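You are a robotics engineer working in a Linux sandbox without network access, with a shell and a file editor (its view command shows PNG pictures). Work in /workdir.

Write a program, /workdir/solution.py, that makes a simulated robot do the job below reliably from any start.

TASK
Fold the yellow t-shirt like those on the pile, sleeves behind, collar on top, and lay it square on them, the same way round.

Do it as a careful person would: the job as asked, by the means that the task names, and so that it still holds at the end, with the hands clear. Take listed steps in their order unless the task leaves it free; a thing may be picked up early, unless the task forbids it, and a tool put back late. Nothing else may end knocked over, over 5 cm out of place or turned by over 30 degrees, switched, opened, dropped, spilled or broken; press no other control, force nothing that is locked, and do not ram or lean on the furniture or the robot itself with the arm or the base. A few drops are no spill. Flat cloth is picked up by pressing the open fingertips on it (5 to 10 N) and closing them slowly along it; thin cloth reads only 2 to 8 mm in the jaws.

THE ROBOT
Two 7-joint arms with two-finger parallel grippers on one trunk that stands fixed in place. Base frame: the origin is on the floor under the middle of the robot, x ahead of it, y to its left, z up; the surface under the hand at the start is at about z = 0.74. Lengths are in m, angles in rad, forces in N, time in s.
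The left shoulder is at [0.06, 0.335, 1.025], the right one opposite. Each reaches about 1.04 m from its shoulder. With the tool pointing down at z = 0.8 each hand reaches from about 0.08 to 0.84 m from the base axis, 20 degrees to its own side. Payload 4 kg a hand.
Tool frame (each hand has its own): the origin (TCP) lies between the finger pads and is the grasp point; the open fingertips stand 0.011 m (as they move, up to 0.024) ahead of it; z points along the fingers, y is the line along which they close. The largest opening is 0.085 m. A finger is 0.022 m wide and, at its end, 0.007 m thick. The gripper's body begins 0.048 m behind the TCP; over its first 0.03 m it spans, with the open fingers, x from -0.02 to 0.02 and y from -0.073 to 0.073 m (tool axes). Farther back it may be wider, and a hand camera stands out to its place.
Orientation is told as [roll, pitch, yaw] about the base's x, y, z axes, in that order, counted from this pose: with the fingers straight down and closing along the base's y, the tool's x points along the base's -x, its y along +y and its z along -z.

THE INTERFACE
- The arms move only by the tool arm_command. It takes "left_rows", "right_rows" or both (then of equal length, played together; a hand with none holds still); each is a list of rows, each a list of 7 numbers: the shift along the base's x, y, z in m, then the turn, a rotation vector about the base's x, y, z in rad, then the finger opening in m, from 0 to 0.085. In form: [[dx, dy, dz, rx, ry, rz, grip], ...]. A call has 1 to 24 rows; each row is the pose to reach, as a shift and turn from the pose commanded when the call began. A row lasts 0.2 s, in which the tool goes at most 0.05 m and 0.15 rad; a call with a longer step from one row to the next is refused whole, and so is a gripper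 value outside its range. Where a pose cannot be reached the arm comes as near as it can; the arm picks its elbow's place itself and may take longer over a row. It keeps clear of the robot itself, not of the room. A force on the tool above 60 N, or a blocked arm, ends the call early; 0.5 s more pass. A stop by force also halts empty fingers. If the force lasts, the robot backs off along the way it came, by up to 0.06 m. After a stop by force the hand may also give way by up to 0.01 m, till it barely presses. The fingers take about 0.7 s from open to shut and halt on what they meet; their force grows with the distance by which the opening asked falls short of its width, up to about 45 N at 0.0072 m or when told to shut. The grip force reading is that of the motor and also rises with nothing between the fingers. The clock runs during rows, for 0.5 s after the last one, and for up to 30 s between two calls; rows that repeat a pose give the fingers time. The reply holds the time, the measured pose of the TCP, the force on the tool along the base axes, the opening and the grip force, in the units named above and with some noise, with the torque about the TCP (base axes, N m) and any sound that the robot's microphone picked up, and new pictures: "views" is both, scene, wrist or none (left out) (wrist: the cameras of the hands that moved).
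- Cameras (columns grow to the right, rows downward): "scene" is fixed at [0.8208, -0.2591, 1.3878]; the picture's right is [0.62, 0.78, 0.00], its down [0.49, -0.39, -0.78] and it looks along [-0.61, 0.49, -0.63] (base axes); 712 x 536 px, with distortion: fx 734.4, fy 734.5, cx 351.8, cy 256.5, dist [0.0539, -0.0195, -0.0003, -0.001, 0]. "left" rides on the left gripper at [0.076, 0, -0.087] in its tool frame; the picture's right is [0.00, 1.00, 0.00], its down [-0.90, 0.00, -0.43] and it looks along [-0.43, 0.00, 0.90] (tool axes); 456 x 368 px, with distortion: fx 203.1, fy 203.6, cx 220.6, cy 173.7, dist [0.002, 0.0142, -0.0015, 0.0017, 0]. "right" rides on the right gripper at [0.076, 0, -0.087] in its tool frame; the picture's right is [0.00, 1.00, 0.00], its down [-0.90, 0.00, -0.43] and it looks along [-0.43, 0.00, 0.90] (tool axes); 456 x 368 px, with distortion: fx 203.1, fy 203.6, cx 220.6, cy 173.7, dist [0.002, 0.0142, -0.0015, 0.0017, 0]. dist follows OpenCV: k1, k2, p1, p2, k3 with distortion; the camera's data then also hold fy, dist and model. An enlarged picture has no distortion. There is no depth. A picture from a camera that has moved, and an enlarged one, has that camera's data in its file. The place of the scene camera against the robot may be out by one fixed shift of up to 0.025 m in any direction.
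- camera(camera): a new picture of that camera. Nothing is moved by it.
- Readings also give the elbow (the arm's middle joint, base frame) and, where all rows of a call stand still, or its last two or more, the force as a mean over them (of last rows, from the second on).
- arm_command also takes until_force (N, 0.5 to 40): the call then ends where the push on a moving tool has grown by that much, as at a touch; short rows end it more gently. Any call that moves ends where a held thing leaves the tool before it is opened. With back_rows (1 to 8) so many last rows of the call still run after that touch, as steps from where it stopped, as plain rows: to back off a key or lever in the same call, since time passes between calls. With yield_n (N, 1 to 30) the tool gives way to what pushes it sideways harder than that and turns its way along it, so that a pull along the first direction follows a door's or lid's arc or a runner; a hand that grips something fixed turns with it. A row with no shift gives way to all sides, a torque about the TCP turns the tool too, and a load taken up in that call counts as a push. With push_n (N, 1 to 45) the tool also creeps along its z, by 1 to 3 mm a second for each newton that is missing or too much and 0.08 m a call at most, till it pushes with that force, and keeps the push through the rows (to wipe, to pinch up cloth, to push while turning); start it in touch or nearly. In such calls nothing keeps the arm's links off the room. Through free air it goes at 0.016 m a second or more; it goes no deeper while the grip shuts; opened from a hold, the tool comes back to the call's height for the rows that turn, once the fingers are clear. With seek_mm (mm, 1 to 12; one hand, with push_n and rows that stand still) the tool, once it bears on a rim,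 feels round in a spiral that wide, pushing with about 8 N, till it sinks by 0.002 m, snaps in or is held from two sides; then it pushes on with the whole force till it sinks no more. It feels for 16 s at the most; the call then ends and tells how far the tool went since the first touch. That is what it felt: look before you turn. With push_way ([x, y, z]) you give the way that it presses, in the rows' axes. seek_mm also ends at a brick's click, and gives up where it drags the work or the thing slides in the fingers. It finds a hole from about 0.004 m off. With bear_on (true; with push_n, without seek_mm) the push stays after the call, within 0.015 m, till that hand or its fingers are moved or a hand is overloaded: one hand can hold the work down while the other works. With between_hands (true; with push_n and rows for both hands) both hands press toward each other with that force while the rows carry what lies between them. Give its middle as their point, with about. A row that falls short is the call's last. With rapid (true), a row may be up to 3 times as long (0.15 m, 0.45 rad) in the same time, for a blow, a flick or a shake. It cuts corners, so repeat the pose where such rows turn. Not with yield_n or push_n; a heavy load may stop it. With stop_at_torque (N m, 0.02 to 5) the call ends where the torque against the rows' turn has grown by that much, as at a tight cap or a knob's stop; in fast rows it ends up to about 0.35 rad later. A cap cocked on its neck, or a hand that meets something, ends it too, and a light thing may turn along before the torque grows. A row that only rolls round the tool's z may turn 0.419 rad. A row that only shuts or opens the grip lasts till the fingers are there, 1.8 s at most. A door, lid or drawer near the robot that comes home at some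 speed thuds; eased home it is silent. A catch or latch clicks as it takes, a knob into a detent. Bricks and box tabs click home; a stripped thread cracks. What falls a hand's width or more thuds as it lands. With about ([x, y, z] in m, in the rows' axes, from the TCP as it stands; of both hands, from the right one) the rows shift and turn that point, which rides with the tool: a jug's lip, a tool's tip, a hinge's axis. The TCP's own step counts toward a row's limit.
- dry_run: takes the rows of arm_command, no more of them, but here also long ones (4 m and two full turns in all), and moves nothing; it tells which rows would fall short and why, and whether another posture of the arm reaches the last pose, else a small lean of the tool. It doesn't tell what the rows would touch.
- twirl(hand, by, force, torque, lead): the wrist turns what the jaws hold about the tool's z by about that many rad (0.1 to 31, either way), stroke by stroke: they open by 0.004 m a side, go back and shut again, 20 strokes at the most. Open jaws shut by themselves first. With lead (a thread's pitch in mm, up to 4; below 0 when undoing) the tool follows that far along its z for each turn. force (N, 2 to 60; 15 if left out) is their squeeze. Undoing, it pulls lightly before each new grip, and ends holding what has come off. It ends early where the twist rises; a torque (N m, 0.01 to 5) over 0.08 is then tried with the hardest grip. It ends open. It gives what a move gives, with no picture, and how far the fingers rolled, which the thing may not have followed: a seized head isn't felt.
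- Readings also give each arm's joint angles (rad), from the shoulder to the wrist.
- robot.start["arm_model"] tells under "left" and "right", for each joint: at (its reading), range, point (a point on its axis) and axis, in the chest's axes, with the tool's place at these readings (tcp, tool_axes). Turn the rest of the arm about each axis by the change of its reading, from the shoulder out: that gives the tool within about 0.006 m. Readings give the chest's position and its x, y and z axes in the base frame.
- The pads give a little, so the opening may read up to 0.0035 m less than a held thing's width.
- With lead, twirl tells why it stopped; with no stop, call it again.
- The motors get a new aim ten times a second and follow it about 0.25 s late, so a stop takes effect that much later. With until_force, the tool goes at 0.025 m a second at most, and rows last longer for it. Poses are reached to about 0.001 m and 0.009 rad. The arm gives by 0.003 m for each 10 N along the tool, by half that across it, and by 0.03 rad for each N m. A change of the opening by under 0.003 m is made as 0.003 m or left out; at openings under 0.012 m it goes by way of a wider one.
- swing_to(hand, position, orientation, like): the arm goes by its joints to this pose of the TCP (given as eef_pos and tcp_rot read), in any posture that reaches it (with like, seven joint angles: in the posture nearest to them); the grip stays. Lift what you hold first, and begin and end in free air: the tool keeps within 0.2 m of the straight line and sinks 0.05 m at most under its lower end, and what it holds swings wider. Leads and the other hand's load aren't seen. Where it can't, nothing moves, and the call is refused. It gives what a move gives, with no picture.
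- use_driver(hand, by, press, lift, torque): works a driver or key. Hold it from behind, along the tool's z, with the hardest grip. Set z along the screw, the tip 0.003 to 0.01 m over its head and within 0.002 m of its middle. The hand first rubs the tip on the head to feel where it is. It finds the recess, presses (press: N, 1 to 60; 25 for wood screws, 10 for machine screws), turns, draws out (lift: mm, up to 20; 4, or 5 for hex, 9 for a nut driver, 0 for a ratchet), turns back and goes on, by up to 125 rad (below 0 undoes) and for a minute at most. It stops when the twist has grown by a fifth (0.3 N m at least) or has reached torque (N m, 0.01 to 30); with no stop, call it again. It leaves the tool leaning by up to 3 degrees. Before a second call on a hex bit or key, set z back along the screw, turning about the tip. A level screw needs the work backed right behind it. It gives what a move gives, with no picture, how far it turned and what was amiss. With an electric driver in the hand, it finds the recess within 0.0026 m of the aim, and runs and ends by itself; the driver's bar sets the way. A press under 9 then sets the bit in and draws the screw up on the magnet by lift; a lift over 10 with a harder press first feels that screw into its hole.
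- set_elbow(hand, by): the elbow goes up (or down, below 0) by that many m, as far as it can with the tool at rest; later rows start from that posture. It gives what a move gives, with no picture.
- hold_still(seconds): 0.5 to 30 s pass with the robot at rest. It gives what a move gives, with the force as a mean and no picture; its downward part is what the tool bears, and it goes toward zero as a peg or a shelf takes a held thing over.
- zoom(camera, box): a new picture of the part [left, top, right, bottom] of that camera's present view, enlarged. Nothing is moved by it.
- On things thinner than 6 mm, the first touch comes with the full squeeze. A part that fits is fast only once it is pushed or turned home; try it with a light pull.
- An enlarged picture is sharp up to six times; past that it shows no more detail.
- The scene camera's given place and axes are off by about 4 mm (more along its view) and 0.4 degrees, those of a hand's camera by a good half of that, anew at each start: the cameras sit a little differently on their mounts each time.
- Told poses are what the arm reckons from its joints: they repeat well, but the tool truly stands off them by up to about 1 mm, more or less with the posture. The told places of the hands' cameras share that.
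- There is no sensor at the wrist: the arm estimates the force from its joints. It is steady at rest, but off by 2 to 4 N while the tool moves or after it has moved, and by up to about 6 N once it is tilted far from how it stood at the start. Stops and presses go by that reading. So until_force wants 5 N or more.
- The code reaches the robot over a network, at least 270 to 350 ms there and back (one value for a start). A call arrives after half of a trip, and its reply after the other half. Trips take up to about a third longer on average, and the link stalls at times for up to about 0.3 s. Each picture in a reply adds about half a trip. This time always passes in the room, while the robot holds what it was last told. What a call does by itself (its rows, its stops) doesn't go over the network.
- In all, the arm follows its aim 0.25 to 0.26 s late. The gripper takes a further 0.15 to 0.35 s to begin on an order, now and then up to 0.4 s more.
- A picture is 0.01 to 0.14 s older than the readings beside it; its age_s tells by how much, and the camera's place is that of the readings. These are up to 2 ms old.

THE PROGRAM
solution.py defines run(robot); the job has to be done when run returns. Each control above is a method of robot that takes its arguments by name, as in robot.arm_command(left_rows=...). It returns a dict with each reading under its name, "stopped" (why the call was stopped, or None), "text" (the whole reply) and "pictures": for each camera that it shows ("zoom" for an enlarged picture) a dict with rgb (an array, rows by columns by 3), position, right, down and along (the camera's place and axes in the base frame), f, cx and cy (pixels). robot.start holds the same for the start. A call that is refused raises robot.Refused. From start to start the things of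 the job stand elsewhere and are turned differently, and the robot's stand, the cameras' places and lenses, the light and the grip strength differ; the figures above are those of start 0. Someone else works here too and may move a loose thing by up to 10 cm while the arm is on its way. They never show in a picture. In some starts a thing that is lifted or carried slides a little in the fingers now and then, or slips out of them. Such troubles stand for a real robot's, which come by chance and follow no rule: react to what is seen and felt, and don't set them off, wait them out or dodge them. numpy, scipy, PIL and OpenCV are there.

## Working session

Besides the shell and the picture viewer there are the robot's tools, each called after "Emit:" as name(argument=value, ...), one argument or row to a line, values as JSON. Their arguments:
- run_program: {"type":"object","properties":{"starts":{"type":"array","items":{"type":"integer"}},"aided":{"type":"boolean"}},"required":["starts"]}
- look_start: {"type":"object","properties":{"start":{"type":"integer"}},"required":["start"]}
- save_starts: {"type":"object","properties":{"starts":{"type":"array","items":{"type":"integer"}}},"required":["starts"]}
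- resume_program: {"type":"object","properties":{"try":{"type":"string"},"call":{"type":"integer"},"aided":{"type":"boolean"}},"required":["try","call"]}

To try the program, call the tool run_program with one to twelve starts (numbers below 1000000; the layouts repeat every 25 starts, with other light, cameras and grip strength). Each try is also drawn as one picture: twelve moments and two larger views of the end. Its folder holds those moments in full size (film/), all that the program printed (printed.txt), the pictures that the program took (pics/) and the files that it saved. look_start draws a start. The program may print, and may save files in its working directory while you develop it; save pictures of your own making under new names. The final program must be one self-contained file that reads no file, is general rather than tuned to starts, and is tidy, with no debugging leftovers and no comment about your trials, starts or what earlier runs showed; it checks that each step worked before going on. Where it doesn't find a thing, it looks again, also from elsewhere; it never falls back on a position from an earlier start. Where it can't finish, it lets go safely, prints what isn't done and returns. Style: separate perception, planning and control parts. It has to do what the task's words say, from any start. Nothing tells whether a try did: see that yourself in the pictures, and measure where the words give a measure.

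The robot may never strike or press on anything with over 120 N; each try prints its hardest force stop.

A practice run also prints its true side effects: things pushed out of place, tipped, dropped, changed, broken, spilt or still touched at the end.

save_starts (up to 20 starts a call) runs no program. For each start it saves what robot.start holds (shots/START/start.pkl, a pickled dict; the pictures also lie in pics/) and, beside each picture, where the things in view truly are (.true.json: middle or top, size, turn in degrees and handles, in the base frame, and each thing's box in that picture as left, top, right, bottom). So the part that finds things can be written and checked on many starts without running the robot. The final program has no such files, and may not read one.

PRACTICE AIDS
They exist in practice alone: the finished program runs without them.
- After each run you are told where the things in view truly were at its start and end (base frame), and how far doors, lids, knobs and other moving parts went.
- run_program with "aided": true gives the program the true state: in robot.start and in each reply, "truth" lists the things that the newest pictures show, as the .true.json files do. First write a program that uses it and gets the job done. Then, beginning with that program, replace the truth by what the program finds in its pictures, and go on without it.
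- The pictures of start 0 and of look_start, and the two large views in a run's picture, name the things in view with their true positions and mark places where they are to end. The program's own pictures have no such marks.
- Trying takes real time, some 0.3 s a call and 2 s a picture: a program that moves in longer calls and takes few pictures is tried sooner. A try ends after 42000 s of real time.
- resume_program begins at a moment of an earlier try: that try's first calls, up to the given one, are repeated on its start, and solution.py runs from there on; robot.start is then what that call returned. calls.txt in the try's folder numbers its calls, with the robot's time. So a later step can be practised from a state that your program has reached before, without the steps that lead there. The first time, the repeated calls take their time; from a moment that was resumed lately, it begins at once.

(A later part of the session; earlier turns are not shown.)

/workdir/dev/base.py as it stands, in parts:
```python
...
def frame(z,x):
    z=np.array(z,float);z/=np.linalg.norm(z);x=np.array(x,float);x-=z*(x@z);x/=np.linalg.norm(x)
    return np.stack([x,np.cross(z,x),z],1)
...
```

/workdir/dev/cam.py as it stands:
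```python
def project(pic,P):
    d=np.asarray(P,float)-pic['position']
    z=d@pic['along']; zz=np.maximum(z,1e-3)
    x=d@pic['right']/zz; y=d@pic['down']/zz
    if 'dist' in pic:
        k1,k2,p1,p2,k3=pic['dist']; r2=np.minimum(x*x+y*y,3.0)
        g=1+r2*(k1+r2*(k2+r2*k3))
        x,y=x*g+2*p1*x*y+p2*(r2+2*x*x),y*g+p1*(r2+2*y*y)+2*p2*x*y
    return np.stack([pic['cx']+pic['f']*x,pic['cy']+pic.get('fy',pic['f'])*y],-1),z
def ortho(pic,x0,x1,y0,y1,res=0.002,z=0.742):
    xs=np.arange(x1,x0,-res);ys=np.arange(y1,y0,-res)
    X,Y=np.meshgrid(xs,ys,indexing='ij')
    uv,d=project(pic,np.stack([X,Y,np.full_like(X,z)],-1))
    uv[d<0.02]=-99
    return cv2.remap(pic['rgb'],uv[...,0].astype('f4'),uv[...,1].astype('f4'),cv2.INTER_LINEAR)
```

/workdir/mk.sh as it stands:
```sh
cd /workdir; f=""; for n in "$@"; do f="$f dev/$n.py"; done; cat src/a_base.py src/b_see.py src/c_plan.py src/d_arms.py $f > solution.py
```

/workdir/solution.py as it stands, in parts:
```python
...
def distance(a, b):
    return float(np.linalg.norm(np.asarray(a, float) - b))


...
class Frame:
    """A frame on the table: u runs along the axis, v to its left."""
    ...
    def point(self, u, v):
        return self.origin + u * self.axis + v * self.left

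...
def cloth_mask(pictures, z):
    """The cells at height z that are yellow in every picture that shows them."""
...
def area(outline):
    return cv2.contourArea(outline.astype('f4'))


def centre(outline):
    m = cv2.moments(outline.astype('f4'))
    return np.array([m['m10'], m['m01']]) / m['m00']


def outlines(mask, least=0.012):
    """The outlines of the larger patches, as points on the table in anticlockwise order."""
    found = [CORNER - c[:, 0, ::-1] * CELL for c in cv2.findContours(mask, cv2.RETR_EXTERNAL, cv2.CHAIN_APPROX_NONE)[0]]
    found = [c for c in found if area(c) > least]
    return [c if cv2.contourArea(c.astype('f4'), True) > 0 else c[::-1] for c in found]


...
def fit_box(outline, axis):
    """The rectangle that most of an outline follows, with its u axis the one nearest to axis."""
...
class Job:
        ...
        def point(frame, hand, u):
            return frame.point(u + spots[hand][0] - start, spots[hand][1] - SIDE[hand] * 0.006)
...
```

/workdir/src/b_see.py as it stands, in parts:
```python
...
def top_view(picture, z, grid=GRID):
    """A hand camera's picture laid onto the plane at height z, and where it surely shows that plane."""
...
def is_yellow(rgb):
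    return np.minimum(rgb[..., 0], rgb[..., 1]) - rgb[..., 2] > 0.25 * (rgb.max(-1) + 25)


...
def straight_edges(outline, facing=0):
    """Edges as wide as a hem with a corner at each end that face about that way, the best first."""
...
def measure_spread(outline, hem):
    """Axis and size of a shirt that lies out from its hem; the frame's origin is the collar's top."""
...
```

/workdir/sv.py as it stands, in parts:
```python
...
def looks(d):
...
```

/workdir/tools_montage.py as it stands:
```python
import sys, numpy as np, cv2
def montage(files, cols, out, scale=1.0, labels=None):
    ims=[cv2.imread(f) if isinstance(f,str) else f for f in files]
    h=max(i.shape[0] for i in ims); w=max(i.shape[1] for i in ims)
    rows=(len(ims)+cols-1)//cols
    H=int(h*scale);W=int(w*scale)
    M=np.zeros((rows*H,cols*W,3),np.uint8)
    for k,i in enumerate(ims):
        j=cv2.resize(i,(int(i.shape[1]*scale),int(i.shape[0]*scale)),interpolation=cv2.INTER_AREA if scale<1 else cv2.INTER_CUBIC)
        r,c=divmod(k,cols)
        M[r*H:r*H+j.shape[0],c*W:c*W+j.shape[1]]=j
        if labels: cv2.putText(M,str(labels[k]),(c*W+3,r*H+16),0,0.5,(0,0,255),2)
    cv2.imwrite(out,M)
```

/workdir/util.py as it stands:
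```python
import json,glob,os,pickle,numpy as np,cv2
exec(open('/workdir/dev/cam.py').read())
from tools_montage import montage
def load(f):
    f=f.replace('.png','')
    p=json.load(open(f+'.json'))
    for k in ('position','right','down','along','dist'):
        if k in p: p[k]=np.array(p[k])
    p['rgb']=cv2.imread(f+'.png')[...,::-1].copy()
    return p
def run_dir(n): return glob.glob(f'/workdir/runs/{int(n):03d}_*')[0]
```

```bash
cd /workdir && cat mock.py pr.py sv.py lg.py pv.py rv.py tt.py | cut -c1-240; cat dev/ids.py; ls runs runs/015 runs/015/* | head -60
```

```text
"""Kinematics-free stand-in for the robot: checks row limits; cameras draw ideal stage outlines."""
import pickle,json,sys,numpy as np,copy,cv2,os
from scipy.spatial.transform import Rotation as Rot
import solution as S
D=np.diag([-1.,1,-1])
BODY=[(0,.0625),(.04,.155),(.10,.243),(.2,.2),(.19,.172),(.48,.175)]
def sym(h): return np.array(h+[(u,-v) for u,v in h[::-1]])
class Mock:
    class Refused(Exception): pass
    def __init__(s,i):
        st=pickle.load(open(f'/workdir/shots/{i}/start.pkl','rb'))
        if 'pictures' not in st: st['pictures']={c:st.pop(c) for c in ('scene','left','right')}
        st['truth']=json.load(open(f'/workdir/shots/{i}/pics/000_left.true.json'))['things']
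        s.start=st; s.st=copy.copy(st); s.i=i; s.shuts=0
        (s.heap,(_,s.front,s.left)),=[(k,v) for k,v in S.IDS.items() if v[0]==i]
        s.pile=PILES.get(i,(0.55,s.left-0.85,10)); s.last=None; s.pile0=s.pile
    def arm_command(s,left_rows=None,right_rows=None,views='none',rapid=False,until_force=None,**o):
        st=copy.copy(s.st); n=0
        if S.LAST.get('push') is not None: s.pile=(*(np.array(s.pile[:2])+S.LAST.pop('push')[1]),s.pile[2])
        for h,rows in (('left',left_rows),('right',right_rows)):
            if not rows: continue
            r=np.array([[0]*7]+rows); n=len(rows); assert n<=24
            k=3 if rapid else 1
            assert np.linalg.norm(np.diff(r[:,:3],axis=0),axis=1).max()<=0.05*k+1e-9,'step'
            Q=Rot.from_rotvec(r[:,3:6]); assert (Q[1:]*Q[:-1].inv()).magnitude().max()<=(0.15*k if r[:,:5].any() else 0.419)+1e-9,'turn'
            assert r[:,6].min()>=0 and r[:,6].max()<=0.085
            if until_force: r=r*0.3
            st[h+'_eef_pos']=np.round(np.array(st[h+'_eef_pos'])+r[-1,:3],4).tolist()
            st[h+'_tcp_rot']=(Q[-1]*Rot.from_euler('xyz',st[h+'_tcp_rot'])).as_euler('xyz').tolist()
            st[h+'_opening']=max(r[-1,6],0.004); st[h+'_wrist_force']=[0,0,8.0*(st[h+'_eef_pos'][2]<0.82)]
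        st['clock']=round(st['clock']+0.2*n+0.9,1); st['text']=''; st['stopped']=None; s.st=st; return st
    def swing_to(s,hand,position,orientation,like=None):
        st=copy.copy(s.st); st[hand+'_eef_pos']=np.round(position,3).tolist(); st[hand+'_tcp_rot']=orientation; st['text']=''; s.st=st; return st
    def hold_still(s,seconds): return s.st
    def dry_run(s,**k): return {**s.st,"text":""}
    def shape(s):
        stage=S.note.__self__.stage
        y=float(np.clip(0,max(s.pile0[1]+0.42,s.left-0.5),s.left-0.28)); xh=max(0.83,s.front+0.52)
        if stage in('survey','heap'): return np.array([[.11*np.cos(a)+.03*np.sin(a),.12*np.sin(a)] for a in np.arange(0,6.28,.3)])+s.heap
        if stage=='hover': return s.prev
        if stage=='opened': return sym([(0,.2),(.12,.175),(.33,.175)])+[max(s.front,.235)+.05,y]
        if stage=='spread': return sym(BODY)+[xh-.48,y]
        if stage.startswith(('side','strip')): return sym([(0,.0625),(.02,.105),(.48,.105)])+[xh-.48,y]
        if stage in('folded','swept','pile','pushed'): return sym([(0,.105),(.24,.105)])+[xh-.24,y]
        return np.zeros((3,2))
    def camera(s,camera):
        if camera=='scene': return s.st
        p=dict(s.start['pictures'][camera]); R=Rot.from_euler('xyz',s.st[camera+'_tcp_rot']).as_matrix()@D
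        p.update(position=np.array(s.st[camera+'_eef_pos'])+R@[.076,0,-.087],right=R@[0,1,0],down=R@[-.902,0,-.431],along=R@[-.431,0,.902]); p.pop('dist',0)
        im=np.full((368,456,3),140,'u1'); F=S.Frame(s.pile[:2],S.direction(s.pile[2]))
        s.prev=s.shape()
        for poly,z,c in ((np.array([[s.front,s.left],[s.front+.7,s.left],[s.front+.7,s.left-1.2],[s.front,s.left-1.2]]),.74,(90,120,170)),(s.shape(),.745,(220,190,40)),(np.array([F.point(a*.115,b*.105) for a,b in((1,1),(1,-1),(-1,-1),(-1,1)
            u,v,_=S.project(p,np.c_[poly,np.full(len(poly),z)]); cv2.fillPoly(im,[np.clip(np.c_[u,v],-9e3,9e3).astype('i4')],c)
        p['rgb']=im; s.last=p; return {**s.st,'pictures':{camera:p}}
    def zoom(s,camera,box): return {**s.st,'pictures':{'zoom':s.camera(camera)['pictures'][camera]}}
PILES={8:(.39,-.535,5),21:(.39,-.58,-3),0:(.51,-.395,21),1:(.52,-.7,2),2:(.43,-.615,-15),3:(.497,-.83,-10),5:(.68,-.14,-7),6:(.64,-.655,2),7:(.54,-.655,13),9:(.49,-.725,-2),10:(.417,-.588,30),11:(.46,-.655,10),12:(.68,-.57,-4),13:(.52,-.745
if __name__=='__main__':
    os.chdir('/workdir/tmp')
    for i in sys.argv[1:]:
        m=Mock(int(i)); S.run(m); print(' clock',m.st['clock']); os.system(f'cp log.txt mock{i}.txt')
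import sys; sys.path.insert(0,'/workdir')
import solution as S, numpy as np, time, json
from mock import PILES
for k,(i,front,left) in sorted(S.IDS.items(),key=lambda kv:kv[1]):
    if i not in PILES: print(i,'?'); continue
    x,y,h=PILES[i]; P=S.Frame((x,y),S.direction(h))
    yw=float(np.clip(0,max(y+0.42,left-0.5),left-0.28)); xh=max(0.83,front+0.52)
    keep=np.array([[a,b] for a in np.linspace(xh-0.24,xh,9) for b in np.linspace(yw-0.11,yw+0.11,9)])
    t=time.time(); r=S.place_in_reach(P,S.Table(front,left),keep)
    print(i,front,(x,y,h),'yw',round(yw,2),None if r is None else (r-P.origin).round(2), None if r is None else round(S.bearing('left',S.Frame(r,P.axis).point(.095,.08))-h), round(time.time()-t,2))
"""sv.py run stages(comma) [starts] [--res r] [--cols n]: top views of the looks of those stages"""
import sys,re
from util import *
def looks(d):
    calls=pickle.load(open(d+'/calls.pkl','rb'))
    fs=sorted(glob.glob(d+'/pics/*.png')); fs=[f for f in fs if not os.path.basename(f).startswith('000')]
    fs=fs[-sum(c[0] in('camera','zoom') for c in calls):]
    out=[];k=0;prev=False
    for c in calls:
        pic=c[0] in('camera','zoom')
        if pic:
            f=fs[k];k+=1
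            if not prev or out[-1][0]!=c[4]: out.append([c[4],[]])
            out[-1][1].append(f)
        prev=pic
    return out
def yel(rgb):
    rgb=rgb.astype('f4'); return (np.minimum(rgb[..., 0], rgb[..., 1]) - rgb[..., 2]) / (rgb.max(-1) + 10)>0.25
def merged(files,x0,x1,y0,y1,res,z):
    im=None
    for f in files:
        p=load(f); o=ortho(p,x0,x1,y0,y1,res,z)
        if im is None: im=o
        else:
            m=cv2.erode((o.max(-1)>70).astype('u1'),np.ones((5,5)))>0; im[m]=o[m]
    return im[...,::-1].copy()
def tile(stage,files,res,half=None):
    files=[f for f in files if 'scene' not in f]
    raw=[f for f in files if 'zoom' not in f]; zo=[f for f in files if 'zoom' in f]
    z=0.785 if len(raw)==1 else 0.746
    p=[load(f) for f in raw]; c=np.mean([q['position'] for q in p],0)[:2]
    m=yel(merged(raw,c[0]-0.4,c[0]+0.4,c[1]-0.3,c[1]+0.3,0.004,z)[...,::-1]).astype('u1')
    n,l,st,cen=cv2.connectedComponentsWithStats(m)
    if n>1:
        k=1+np.argmax(st[1:,4]); c=np.array([c[0]+0.4-(st[k,1]+st[k,3]/2)*0.004,c[1]+0.3-(st[k,0]+st[k,2]/2)*0.004])
    h=half or (0.27 if stage.split()[0] in('opened','spread','side','strip','heap') else 0.19)
    return merged(raw[::-1]+zo[::-1],c[0]-h,c[0]+h,c[1]-h,c[1]+h,2*h/res,z)
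if __name__=='__main__':
    a=sys.argv[1:]; opt=lambda k,v:(lambda i:(a.pop(i),float(a.pop(i)))[1])(a.index(k)) if k in a else v
    px=opt('--px',300); cols=int(opt('--cols',6)); half=opt('--half',None)
    ims=[];lab=[]
    for d in sorted(glob.glob(f'runs/{int(a[0]):03d}_*'),key=lambda d:(a.index(d.split('start')[1],2) if d.split('start')[1] in a[2:] else int(d.split('start')[1]))):
        s=d.split('start')[1]
        if len(a)>2 and s not in a[2:]: continue
        for stage,files in looks(d):
            if any(re.fullmatch(w,stage) for w in a[1].split(',')) and any('scene' not in f for f in files):
                ims.append(tile(stage,files,px,half)); lab.append(f'{s} {stage}')
    montage(ims,min(cols,len(ims)),'tmp/a.png',1.0,lab)
"""lg.py run start [from-stage] [n]: compact log"""
import sys,re
t=open(f'runs/{int(sys.argv[1]):03d}_start{sys.argv[2]}/log.txt').read()
if len(sys.argv)>3: t=t[t.index('## stage '+sys.argv[3]):]
out=[];last={}
for l in t.split('\n'):
    if re.match(r'\d+ \[.*(camera|zoom)',l) or l.startswith('   T') or not l.strip(' !'): continue
    m=re.match(r'(\d+) \[(\d+)s (\S+)\] (\w+) (.*)',l)
    if m: hands=[h for h in 'lr' if {'l':'left','r':'right'}[h] in m[5]]; out.append(f"{m[1]} t{m[3]} "+(m[4] if m[4]!='arm_command' else 'n'+re.search(r': (\d+)',m[5])[1])); continue
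    m=re.match(r'   ([lr]) \[(.*?)\] \[(.*?)\] F\[(.*?)\] o(\S+) (\S+) q(.*)',l)
    if m:
        if m[1] in hands:
            p=[round(float(x),3) for x in m[2].split(',')]; r=[int(x) for x in m[3].split(',')]
            out[-1]+=f" {m[1].upper()}{p[0]},{p[1]},{p[2]} {(r[2]+360)%360-180}/{r[1]} F{','.join(str(round(float(x))) for x in m[4].split(','))} o{float(m[5])*1000:.1f}"+(' q'+m[7].replace(' ','') if 'q' in sys.argv[5:] else '')
        continue
    out.append(l.strip()[:230].replace('np.float64',''))
print('\n'.join(out[:int(sys.argv[4]) if len(sys.argv)>4 else 999]))
import sys
from sv import *
import solution as S
ims=[];lab=[]
for s in sys.argv[2:]:
    d=f'runs/{int(sys.argv[1]):03d}_start{s}'
    f=[l for l in looks(d) if l[0]=='pile'][0][1]
    C=pickle.load(open(d+'/calls.pkl','rb')); T=[x for c in C if c[4]=='pile' and c[0]=='camera' for x in c[2]['truth'] if x['name'].startswith('folded')]
    raw,zoom=load(f[0]),load(f[1])
    o=min(S.outlines(S.cloth_mask([raw],0.777)),key=lambda o:S.distance(S.centre(o),T[0]['centre'][:2]))
    b=S.fit_box(o,S.direction(T[0]['yaw']+90)); F=b.frame
    g=np.moveaxis(np.indices((420,420)),0,-1); grid=F.origin+((210-g[...,:1])*F.axis+(210-g[...,1:])*F.left)*0.0007
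    im=S.top_view(zoom,0.777,grid)[0].astype('u1')[...,::-1].copy()
    for t,c in zip(T,((0,0,255),(255,255,255))):
        P=F.local(S.corners(S.Frame(t['centre'][:2],S.direction(t['yaw']+90)),.244,.215))
        cv2.polylines(im,[(210-P[:,::-1]/0.0007).astype('i4')],True,c,1)
    P=F.local(S.corners(F,b.length,b.width)); cv2.polylines(im,[(210-P[:,::-1]/0.0007).astype('i4')],True,(0,255,0),1)
    print(s,round(b.length,3),round(b.width,3),[(F.local(t['centre'][:2]).round(3).tolist(),round(t['yaw']+90-F.heading)) for t in T])
    ims.append(im); lab.append(s)
montage(ims,4,'tmp/a.png',1.0,lab)
"""rv.py run [regex] [cols] [width]: raw pictures of a (resumed) run by stage"""
import sys,re
from util import *
def pics(d):
    calls=pickle.load(open(d+'/calls.pkl','rb'))
    st=[c[4] for c in calls if c[0] in('camera','zoom')]
    fs=[f for f in sorted(glob.glob(d+'/pics/*.png')) if not os.path.basename(f).startswith('000')]
    return list(zip(st,fs[-len(st):]))
if __name__=='__main__':
    a=sys.argv[1:]+[None]*3; w=int(a[3] or 340)
    P=[(s,f) for s,f in pics(run_dir(a[0])) if re.search(a[1] or '',s+' '+os.path.basename(f))]
    montage([cv2.resize(cv2.imread(f),(w,int(w*.807)),interpolation=cv2.INTER_AREA) for s,f in P],min(int(a[2] or 4),len(P)),'tmp/a.png',1.0,[s for s,f in P])
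from sv import *
import solution as S
T={v[0]:v[1:] for v in S.IDS.values()}
ims=[];lab=[]
for d in sorted(glob.glob('runs/009*')+glob.glob('runs/01[013-9]*')+glob.glob('runs/0[2-9]*')):
    s=int(d.split('start')[1])
    try: st,files=looks(d)[0]
    except Exception: continue
    if st!='survey': continue
    P=[load(f) for f in files[:2]]; t=S.find_table(P)
    O=S.outlines(S.cloth_mask(P,0.765)); B=sorted(round(S.fit_box(o,(1,0)).fill,2) for o in O)
    print(s,t and (round(t.front,3),round(t.left-T[s%25][1],3)),T[s%25][0],B,end=' | ')
IDS={(0.563, 0.125): (0, 0.272, 0.436), (0.523, -0.071): (1, 0.288, 0.188), (0.474, -0.135): (2, 0.188, 0.238), (0.527, -0.245): (3, 0.284, 0.094), (0.604, 0.136): (4, 0.384, 0.436), (0.567, 0.45): (5, 0.368, 0.734), (0.621, -0.036): (6, 0.386, 0.34), (0.398, -0.117): (7, 0.234, 0.19), (0.43, 0.047): (8, 0.18, 0.336), (0.532, -0.112): (9, 0.276, 0.19), (0.46, -0.139): (10, 0.184, 0.24), (0.485, -0.164): (11, 0.24, 0.188), (0.608, -0.041): (12, 0.388, 0.34), (0.473, -0.043): (13, 0.186, 0.242), (0.45, 0.037): (14, 0.162, 0.336), (0.412, -0.17): (15, 0.224, 0.188), (0.562, -0.183): (16, 0.336, 0.194), (0.479, 0.072): (17, 0.24, 0.392), (0.621, -0.224): (18, 0.334, 0.142), (0.544, -0.084): (19, 0.282, 0.288), (0.483, -0.147): (20, 0.234, 0.234), (0.494, 0.033): (21, 0.234, 0.392), (0.598, -0.093): (22, 0.346, 0.288), (0.516, -0.032): (23, 0.28, 0.34), (0.623, 0.055): (24, 0.384, 0.338)}
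runs:
003_start0
004_start0
005_start0
005_start1
005_start10
005_start13
005_start14
005_start17
005_start19
005_start21
005_start23
005_start7
005_start8
005_start9
006_start0
006_start1
006_start13
006_start14
006_start16
006_start17
006_start19
006_start21
006_start23
006_start24
006_start4
006_start8
007_start1
007_start11
007_start13
007_start18
007_start2
007_start3
007_start4
007_start5
007_start6
007_start7
007_start8
007_start9
008_start1
008_start12
008_start13
008_start16
008_start18
008_start19
008_start2
008_start3
008_start5
008_start6
008_start7
008_start9
009_start0
009_start1
009_start10
009_start12
009_start13
009_start19
009_start2
009_start23
009_start24ls: cannot access 'runs/015': No such file or directory
ls: cannot access 'runs/015/*': No such file or directory
```

```bash
cd /workdir && ls runs/015_start203 runs/015_start203/film && python sv.py 15 'heap,opened,spread,strip,folded,laid' 203 206 200 --px 300 --cols 6
```

```text
runs/015_start203:
calls.pkl
calls.txt
film
film.png
log.txt
pics
printed.txt
solution.py

runs/015_start203/film:
00_0s.png
01_22s.png
02_46s.png
03_70s.png
04_89s.png
05_110s.png
06_127s.png
07_157s.png
08_190s.png
09_230s.png
10_262s.png
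11_308s.png
```

View /workdir/tmp/a.png

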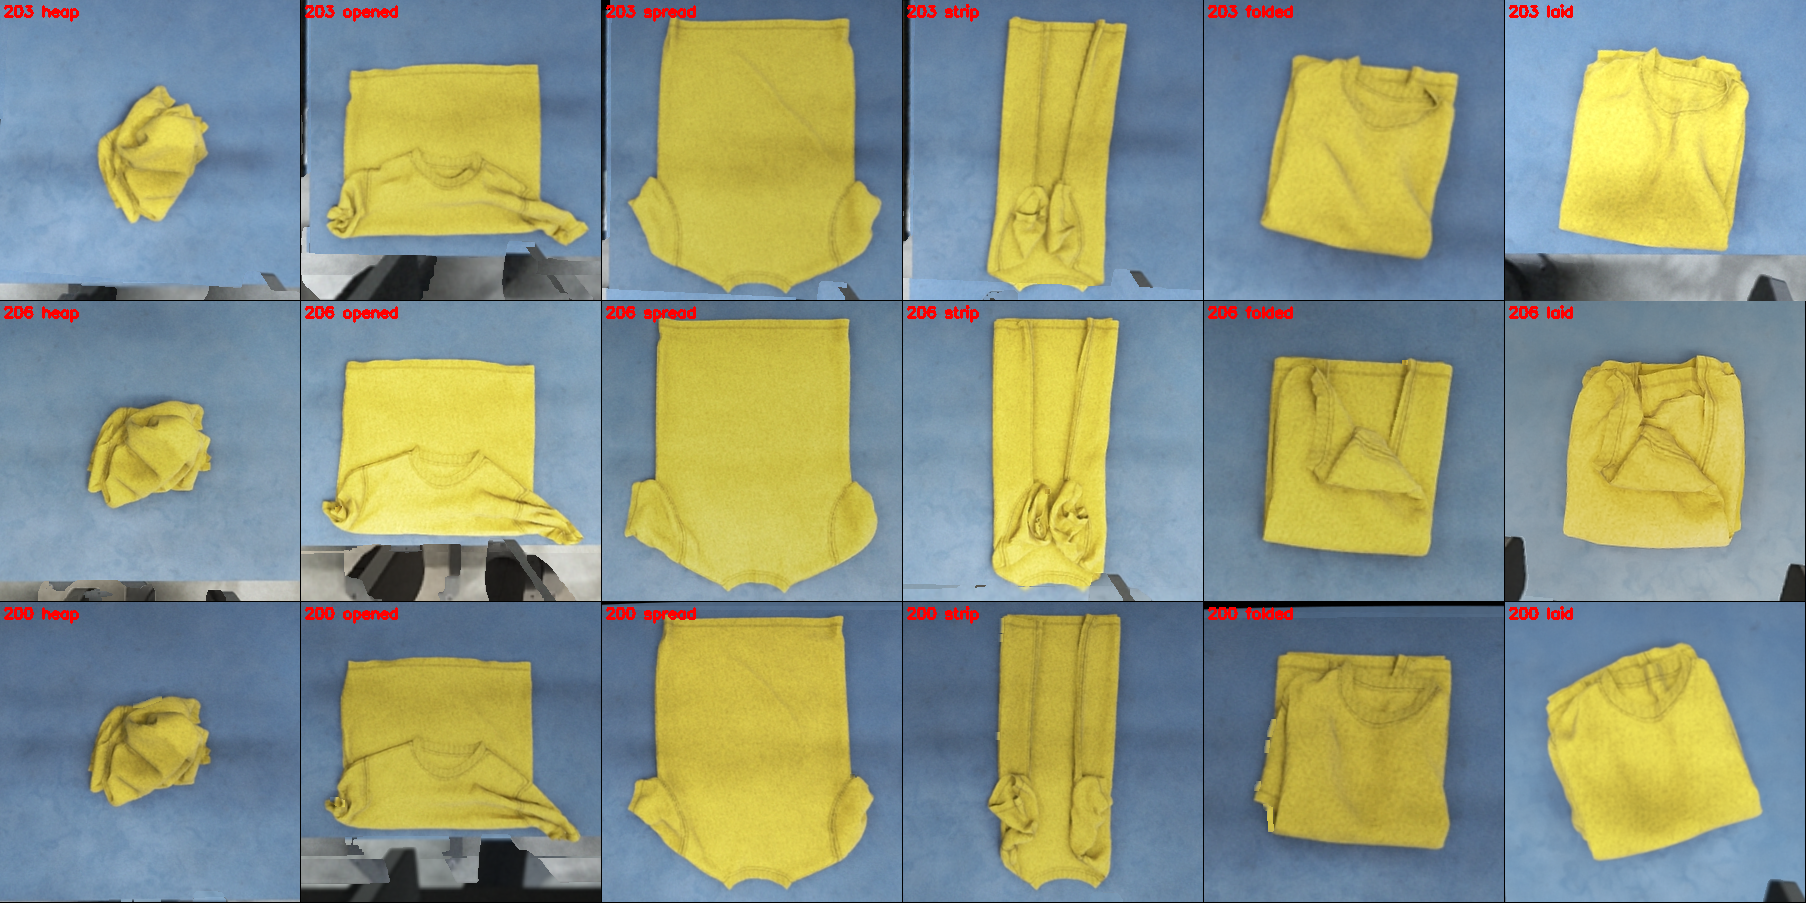

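```bash
cd /workdir && cat sl.py; python - <<'E'
import pickle
C=pickle.load(open('runs/015_start203/calls.pkl','rb'))
last=None
for c in C:
    if c[0]=='camera' and c[2].get('truth'):
        for t in c[2]['truth']:
            if t['name']=='yellow t-shirt' and c[4]!=last:
                last=c[4]; print(c[4],c[2]['clock'],{k:v for k,v in t.items() if k not in('name','box','own_corners')})
print([t for t in C[-1][2].get('truth',[])])
E
cat runs/015_start203/printed.txt; python sl.py 15 203 206 200 213 219 224
```

```text
import sys
from sv import *
ims=[];lab=[]
for s in sys.argv[2:]:
    d=f'runs/{int(sys.argv[1]):03d}_start{s}'
    L=looks(d); k=[i for i,l in enumerate(L) if l[0]=='spread'][0]
    for j,h in ((1,'right'),(2,'left')):
        f=[f for f in L[k+j][1] if h in f][0]
        im=cv2.imread(f)[70:250,110:330]
        ims.append(cv2.resize(im,None,fx=2,fy=2,interpolation=cv2.INTER_CUBIC)); lab.append(f"{s} {'L' if j==1 else 'R'} sleeve")
montage(ims,4,'tmp/a.png',1.0,lab)
strip 0.196 0.85 folded 0.224 0.203 0.92 laid 0.232 0.207 0.91 [-0.009  0.004] -2Traceback (most recent call last):
  File "<stdin>", line 8, in <module>
KeyError: 'clock'
```

View /workdir/tmp/a.png

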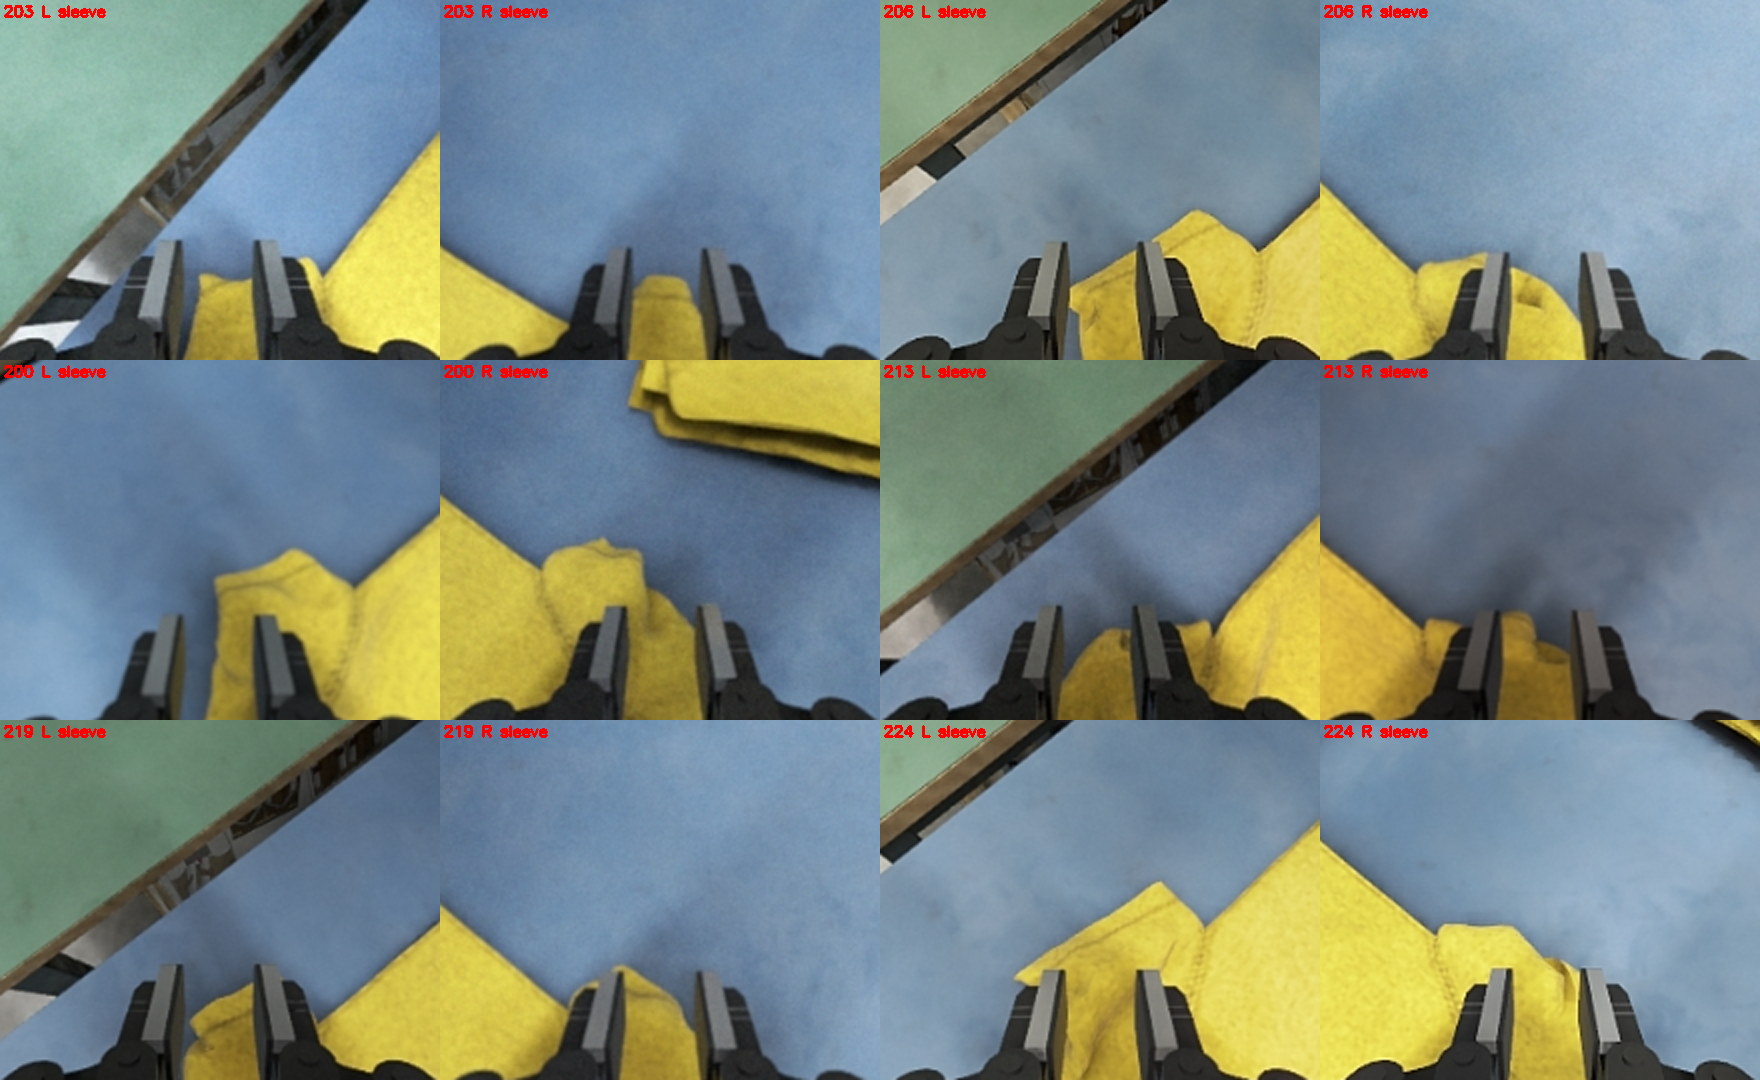

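```bash
cd /workdir && python - <<'E'
import pickle
for s in (203,200):
  C=pickle.load(open(f'runs/015_start{s}/calls.pkl','rb'))
  last=None
  for c in C:
    if c[0]=='camera' and c[2].get('truth'):
        for t in c[2]['truth']:
            if t['name']=='yellow t-shirt' and c[4]!=last:
                last=c[4]; print(c[4],{k:v for k,v in t.items() if k not in('name','box','own_corners')})
print([c[2].keys() for c in C if c[0]=='camera'][-1])
print([c[2]['truth'] for c in C if c[0]=='camera'][-1])
E
```

```text
survey {'centre': [0.527, -0.245, 0.775], 'corners': [[0.405, -0.254, 0.744], [0.575, -0.348, 0.751], [0.65, -0.263, 0.741], [0.508, -0.154, 0.747]], 'top_z': 0.871, 'lies_open': 0.18, 'neck': [0.631, -0.264, 0.742]}
heap {'centre': [0.527, -0.245, 0.775], 'corners': [[0.405, -0.254, 0.744], [0.575, -0.348, 0.751], [0.65, -0.263, 0.741], [0.508, -0.154, 0.747]], 'top_z': 0.871, 'lies_open': 0.18, 'neck': [0.631, -0.264, 0.742]}
hover {'centre': [0.527, -0.245, 0.775], 'corners': [[0.405, -0.254, 0.744], [0.575, -0.348, 0.751], [0.65, -0.263, 0.741], [0.508, -0.154, 0.747]], 'top_z': 0.871, 'lies_open': 0.18, 'neck': [0.631, -0.264, 0.742]}
opened {'centre': [0.429, -0.152, 0.748], 'corners': [[0.323, -0.398, 0.745], [0.631, -0.316, 0.752], [0.619, 0.014, 0.752], [0.331, 0.048, 0.743]], 'top_z': 0.778, 'lies_open': 0.61, 'neck': [0.465, -0.155, 0.746]}
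hover {'centre': [0.429, -0.152, 0.748], 'corners': [[0.323, -0.398, 0.745], [0.631, -0.316, 0.752], [0.619, 0.014, 0.752], [0.331, 0.048, 0.743]], 'top_z': 0.778, 'lies_open': 0.61, 'neck': [0.465, -0.155, 0.746]}
spread {'centre': [0.581, -0.175, 0.745], 'corners': [[0.418, 0.013, 0.749], [0.418, -0.364, 0.75], [0.834, -0.341, 0.742], [0.834, -0.02, 0.758]], 'top_z': 0.767, 'lies_open': 0.92, 'neck': [0.361, -0.174, 0.742]}
hover {'centre': [0.581, -0.175, 0.745], 'corners': [[0.418, 0.013, 0.749], [0.418, -0.364, 0.75], [0.834, -0.341, 0.742], [0.834, -0.02, 0.758]], 'top_z': 0.767, 'lies_open': 0.92, 'neck': [0.361, -0.174, 0.742]}
strip {'centre': [0.579, -0.164, 0.747], 'corners': [[0.344, -0.223, 0.742], [0.83, -0.288, 0.746], [0.842, -0.089, 0.743], [0.384, -0.047, 0.748]], 'top_z': 0.775, 'lies_open': 0.53, 'neck': [0.36, -0.165, 0.742]}
hover {'centre': [0.579, -0.164, 0.747], 'corners': [[0.344, -0.223, 0.742], [0.83, -0.288, 0.746], [0.842, -0.089, 0.743], [0.384, -0.047, 0.748]], 'top_z': 0.775, 'lies_open': 0.53, 'neck': [0.36, -0.165, 0.742]}
folded {'centre': [0.717, -0.167, 0.754], 'corners': [[0.599, -0.24, 0.765], [0.828, -0.291, 0.753], [0.855, -0.09, 0.743], [0.643, -0.045, 0.754]], 'top_z': 0.791, 'lies_open': 0.27, 'neck': [0.818, -0.21, 0.746]}
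pile {'centre': [0.717, -0.167, 0.754], 'corners': [[0.599, -0.24, 0.765], [0.828, -0.291, 0.753], [0.855, -0.09, 0.743], [0.643, -0.045, 0.754]], 'top_z': 0.791, 'lies_open': 0.27, 'neck': [0.818, -0.21, 0.746]}
pushed {'centre': [0.717, -0.167, 0.754], 'corners': [[0.599, -0.24, 0.765], [0.828, -0.291, 0.753], [0.855, -0.09, 0.743], [0.643, -0.045, 0.754]], 'top_z': 0.791, 'lies_open': 0.27, 'neck': [0.818, -0.21, 0.746]}
hover {'centre': [0.717, -0.167, 0.754], 'corners': [[0.599, -0.24, 0.765], [0.828, -0.291, 0.753], [0.855, -0.09, 0.743], [0.643, -0.045, 0.754]], 'top_z': 0.791, 'lies_open': 0.27, 'neck': [0.818, -0.21, 0.746]}
hang {'centre': [0.632, -0.145, 0.928], 'corners': [[0.557, -0.209, 0.868], [0.634, -0.255, 1.021], [0.668, -0.053, 0.888], [0.616, -0.038, 0.869]], 'top_z': 1.043, 'lies_open': 0.1, 'neck': [0.655, -0.188, 1.024]}
laid {'centre': [0.414, -0.536, 0.794], 'corners': [[0.304, -0.619, 0.808], [0.523, -0.637, 0.783], [0.53, -0.451, 0.783], [0.327, -0.418, 0.793]], 'top_z': 0.832, 'lies_open': 0.26, 'neck': [0.525, -0.578, 0.797]}
low {'centre': [0.414, -0.536, 0.794], 'corners': [[0.304, -0.619, 0.808], [0.523, -0.637, 0.783], [0.53, -0.451, 0.783], [0.327, -0.418, 0.793]], 'top_z': 0.832, 'lies_open': 0.26, 'neck': [0.525, -0.578, 0.797]}
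pushed {'centre': [0.436, -0.797, 0.793], 'corners': [[0.321, -0.874, 0.795], [0.544, -0.916, 0.783], [0.573, -0.73, 0.783], [0.356, -0.678, 0.784]], 'top_z': 0.823, 'lies_open': 0.28, 'neck': [0.54, -0.822, 0.787]}
survey {'centre': [0.563, 0.125, 0.775], 'corners': [[0.463, 0.193, 0.744], [0.537, 0.014, 0.751], [0.649, 0.034, 0.741], [0.606, 0.207, 0.747]], 'top_z': 0.871, 'lies_open': 0.18, 'neck': [0.633, 0.044, 0.742]}
heap {'centre': [0.563, 0.125, 0.775], 'corners': [[0.463, 0.193, 0.744], [0.537, 0.014, 0.751], [0.649, 0.034, 0.741], [0.606, 0.207, 0.747]], 'top_z': 0.871, 'lies_open': 0.18, 'neck': [0.633, 0.044, 0.742]}
hover {'centre': [0.563, 0.125, 0.775], 'corners': [[0.463, 0.193, 0.744], [0.537, 0.014, 0.751], [0.649, 0.034, 0.741], [0.606, 0.207, 0.747]], 'top_z': 0.871, 'lies_open': 0.18, 'neck': [0.633, 0.044, 0.742]}
opened {'centre': [0.408, 0.039, 0.748], 'corners': [[0.286, -0.209, 0.745], [0.602, -0.123, 0.751], [0.606, 0.203, 0.752], [0.343, 0.243, 0.755]], 'top_z': 0.782, 'lies_open': 0.6, 'neck': [0.454, 0.023, 0.746]}
hover {'centre': [0.408, 0.039, 0.748], 'corners': [[0.286, -0.209, 0.745], [0.602, -0.123, 0.751], [0.606, 0.203, 0.752], [0.343, 0.243, 0.755]], 'top_z': 0.782, 'lies_open': 0.6, 'neck': [0.454, 0.023, 0.746]}
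spread {'centre': [0.58, 0.016, 0.746], 'corners': [[0.488, 0.242, 0.747], [0.4, -0.146, 0.75], [0.831, -0.143, 0.755], [0.833, 0.177, 0.753]], 'top_z': 0.774, 'lies_open': 0.9, 'neck': [0.361, 0.011, 0.742]}
hover {'centre': [0.58, 0.016, 0.746], 'corners': [[0.488, 0.242, 0.747], [0.4, -0.146, 0.75], [0.831, -0.143, 0.755], [0.833, 0.177, 0.753]], 'top_z': 0.774, 'lies_open': 0.9, 'neck': [0.361, 0.011, 0.742]}
strip {'centre': [0.584, 0.028, 0.748], 'corners': [[0.349, -0.042, 0.746], [0.835, -0.085, 0.744], [0.837, 0.125, 0.751], [0.391, 0.121, 0.753]], 'top_z': 0.784, 'lies_open': 0.55, 'neck': [0.365, 0.012, 0.742]}
hover {'centre': [0.584, 0.028, 0.748], 'corners': [[0.349, -0.042, 0.746], [0.835, -0.085, 0.744], [0.837, 0.125, 0.751], [0.391, 0.121, 0.753]], 'top_z': 0.784, 'lies_open': 0.55, 'neck': [0.365, 0.012, 0.742]}
folded {'centre': [0.691, 0.023, 0.754], 'corners': [[0.586, -0.074, 0.765], [0.819, -0.088, 0.742], [0.827, 0.126, 0.744], [0.603, 0.136, 0.746]], 'top_z': 0.787, 'lies_open': 0.3, 'neck': [0.8, -0.014, 0.748]}
pile {'centre': [0.691, 0.023, 0.754], 'corners': [[0.586, -0.074, 0.765], [0.819, -0.088, 0.742], [0.827, 0.126, 0.744], [0.603, 0.136, 0.746]], 'top_z': 0.787, 'lies_open': 0.3, 'neck': [0.8, -0.014, 0.748]}
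hover {'centre': [0.691, 0.023, 0.754], 'corners': [[0.586, -0.074, 0.765], [0.819, -0.088, 0.742], [0.827, 0.126, 0.744], [0.603, 0.136, 0.746]], 'top_z': 0.787, 'lies_open': 0.3, 'neck': [0.8, -0.014, 0.748]}
hang {'centre': [0.632, 0.026, 0.934], 'corners': [[0.589, -0.07, 0.875], [0.642, -0.08, 0.911], [0.653, 0.16, 0.897], [0.63, 0.167, 0.884]], 'top_z': 1.056, 'lies_open': 0.08, 'neck': [0.637, -0.017, 1.038]}
laid {'centre': [0.492, -0.413, 0.794], 'corners': [[0.37, -0.341, 0.782], [0.431, -0.544, 0.804], [0.639, -0.454, 0.783], [0.571, -0.282, 0.791]], 'top_z': 0.826, 'lies_open': 0.29, 'neck': [0.606, -0.404, 0.806]}
low {'centre': [0.492, -0.413, 0.794], 'corners': [[0.37, -0.341, 0.782], [0.431, -0.544, 0.804], [0.639, -0.454, 0.783], [0.571, -0.282, 0.791]], 'top_z': 0.826, 'lies_open': 0.29, 'neck': [0.606, -0.404, 0.806]}
dict_keys(['stopped', 'text', 'taken', 'truth'])
[{'name': 'yellow t-shirt', 'centre': [0.492, -0.413, 0.794], 'corners': [[0.37, -0.341, 0.782], [0.431, -0.544, 0.804], [0.639, -0.454, 0.783], [0.571, -0.282, 0.791]], 'top_z': 0.826, 'own_corners': [[0.593, -0.328, 0.792], [0.626, -0.401, 0.797], [0.46, -0.498, 0.801], [0.419, -0.317, 0.77]], 'lies_open': 0.29, 'neck': [0.606, -0.404, 0.806]}, {'name': 'folded yellow t-shirt', 'centre': [0.506, -0.405, 0.771], 'size': [0.215, 0.244, 0.021], 'yaw': -67.0, 'tilt': 0, 'foot_top_z': [0.761, 0.781]}, {'name': 'folded yellow t-shirt', 'centre': [0.514, -0.395, 0.75], 'size': [0.215, 0.244, 0.021], 'yaw': -69.0, 'tilt': 0, 'foot_top_z': [0.738, 0.762]}]
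```

```bash
cd /workdir && grep -n "rapid" dev/*.py old/src_011/* | cut -c1-220; cat util.py | cut -c1-200; python - <<'E'
from sv import *
import solution as S
ims=[];lab=[]
for s in (221,208,203,205):
    st,files=looks(f'runs/015_start{s}')[0]
    P=[load(f) for f in files[:2]]
    m=S.cloth_mask(P,0.765)
    print(s,[(S.centre(o).round(2),round(S.area(o),3),round(b.length,3),round(b.width,3),round(b.fill,2)) for o in S.outlines(m) for b in [S.fit_box(o,(1,0))]])
    ims+= [cv2.imread(f) for f in files[:2]]; lab+=[f'{s} L',f'{s} R']
montage(ims,4,'tmp/a.png',0.8,lab)
E
```

```text
dev/e2.py:39:        A.play(tr,rapid=True);A.log('fling')
dev/x1.py:25:    A.state = robot.arm_command(left_rows=fast('left'), right_rows=fast('right'), rapid=True)
import json,glob,os,pickle,numpy as np,cv2
exec(open('/workdir/dev/cam.py').read())
from tools_montage import montage
def load(f):
    f=f.replace('.png','')
    p=json.load(open(f+'.json'))
    for k in ('position','right','down','along','dist'):
        if k in p: p[k]=np.array(p[k])
    p['rgb']=cv2.imread(f+'.png')[...,::-1].copy()
    return p
def run_dir(n): return glob.glob(f'/workdir/runs/{int(n):03d}_*')[0]
221 [(array([ 0.43, -0.57]), 0.029, np.float64(0.181), np.float64(0.204), np.float64(0.63)), (array([0.5 , 0.03]), 0.026, np.float64(0.146), np.float64(0.196), np.float64(0.77))]
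208 [(array([ 0.4 , -0.53]), 0.044, np.float64(0.23), np.float64(0.208), np.float64(0.87)), (array([0.43, 0.05]), 0.027, np.float64(0.172), np.float64(0.182), np.float64(0.72))]
203 [(array([ 0.5 , -0.83]), 0.05, np.float64(0.231), np.float64(0.224), np.float64(0.91)), (array([ 0.53, -0.24]), 0.025, np.float64(0.188), np.float64(0.15), np.float64(0.74))]
205 [(array([0.57, 0.45]), 0.029, np.float64(0.156), np.float64(0.207), np.float64(0.75)), (array([ 0.68, -0.14]), 0.046, np.float64(0.229), np.float64(0.21), np.float64(0.9))]
```

View /workdir/tmp/a.png

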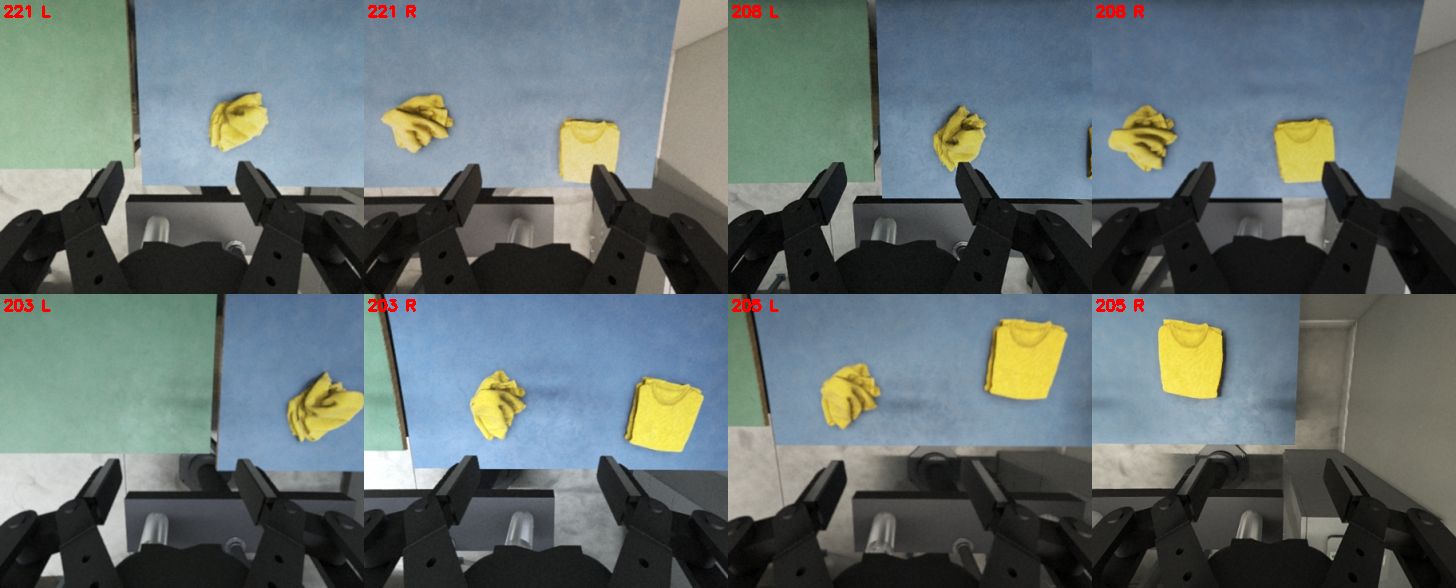

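```bash
cd /workdir && python - <<'E'
from sv import *
import solution as S
st,files=looks('runs/015_start221')[0]
p=load(files[1]); r=p['rgb'][165:215,255:280].reshape(-1,3); print(np.percentile(r,[5,50,95],axis=0))
# floor / other surfaces yellowness in all surveys; cloth yellowness
out=[]
for d in sorted(glob.glob('runs/009*')+glob.glob('runs/01[013-9]*')):
    try: st,files=looks(d)[0]
    except Exception: continue
    for f in files[:2]:
        rgb=cv2.blur(load(f)['rgb'].astype('f4'),(5,5)); y=np.minimum(rgb[...,0],rgb[...,1])-rgb[...,2]
        m=cv2.dilate((y>50).astype('u1'),np.ones((25,25)))>0
        core=cv2.erode((y>50).astype('u1'),np.ones((9,9)))>0
        bright=core&(rgb.max(-1)>200)
        out.append((round(float(np.percentile(y[~m],99.7))),round(float(np.percentile(y[bright],2))) if bright.sum()>50 else 999,d[5:]))
print(sorted(out)[-8:]); print(sorted(out,key=lambda o:o[1])[:8])
E
```

```text
[[218.   198.    87.  ]
 [227.   212.   146.  ]
 [232.55 218.   163.  ]]
[(23, 103, '011_start118'), (23, 107, '009_start9'), (23, 107, '010_start9'), (24, 76, '011_start113'), (25, 87, '011_start103'), (25, 93, '011_start103'), (26, 102, '014_start5'), (27, 109, '011_start118')]
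[(16, 57, '015_start221'), (5, 74, '011_start121'), (24, 76, '011_start113'), (10, 80, '011_start124'), (18, 85, '015_start206'), (10, 86, '009_start4'), (-1, 87, '009_start12'), (3, 87, '009_start4')]
```

```bash
cd /workdir && sed -i 's|    return np.minimum(rgb\[..., 0\], rgb\[..., 1\]) - rgb\[..., 2\] > 0.25 \* (rgb.max(-1) + 25)|    return np.minimum(rgb[..., 0], rgb[..., 1]) - rgb[..., 2] > np.minimum(0.25 * (rgb.max(-1) + 25), 42)|' src/b_see.py && sh mk.sh ids e8 rec && cat > cv.py <<'E'
"""collar close-ups"""
import sys
from sv import *
import solution as S
def samples(runs=(15,)):
    for r in runs:
      for d in sorted(glob.glob(f'runs/{r:03d}_*')):
        for stage,files in looks(d):
            if stage not in('spread','folded','pile','laid','strip','heap'): continue
            raw=[load(f) for f in files if 'zoom' not in f and 'scene' not in f]; zo=[load(f) for f in files if 'zoom' in f]
            z={'spread':.745,'strip':.745,'heap':.745,'folded':.755,'pile':.777,'laid':.795}[stage]
            c=np.mean([q['position'] for q in raw],0)[:2]
            O=S.outlines(S.cloth_mask(raw,z))
            if not O: continue
            o=min(O,key=lambda o:S.distance(S.centre(o),c))
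            yield d.split('start')[1],stage,raw,zo,z,o
if __name__=='__main__':
    ims=[];lab=[]
    for s,stage,raw,zo,z,o in samples():
        if s not in sys.argv[1:] or stage in('strip','heap'): continue
        if stage=='spread':
            sp=S.measure_spread(o,S.straight_edges(o)[0]); F=S.Frame(sp.frame.origin,-sp.frame.axis)
        else:
            b=S.fit_box(o,(1,0)); F=S.Frame(b.frame.point(b.length/2,0),b.frame.axis)
        g=np.moveaxis(np.indices((300,440)),0,-1); grid=F.origin+((60-g[...,:1])*F.axis+(220-g[...,1:])*F.left)*0.0005
        im=S.top_view(zo[-1],z,grid)[0].astype('u1')[...,::-1].copy()
        for k in range(60,300,40): cv2.line(im,(0,k),(12,k),(0,0,255))
        for k in range(20,440,40): cv2.line(im,(k,0),(k,12),(0,0,255))
        ims.append(im); lab.append(s+' '+stage)
    montage(ims,4,'tmp/a.png',1.0,lab)
E
python cv.py 200 203 224 223
```

```text
(no output)
```

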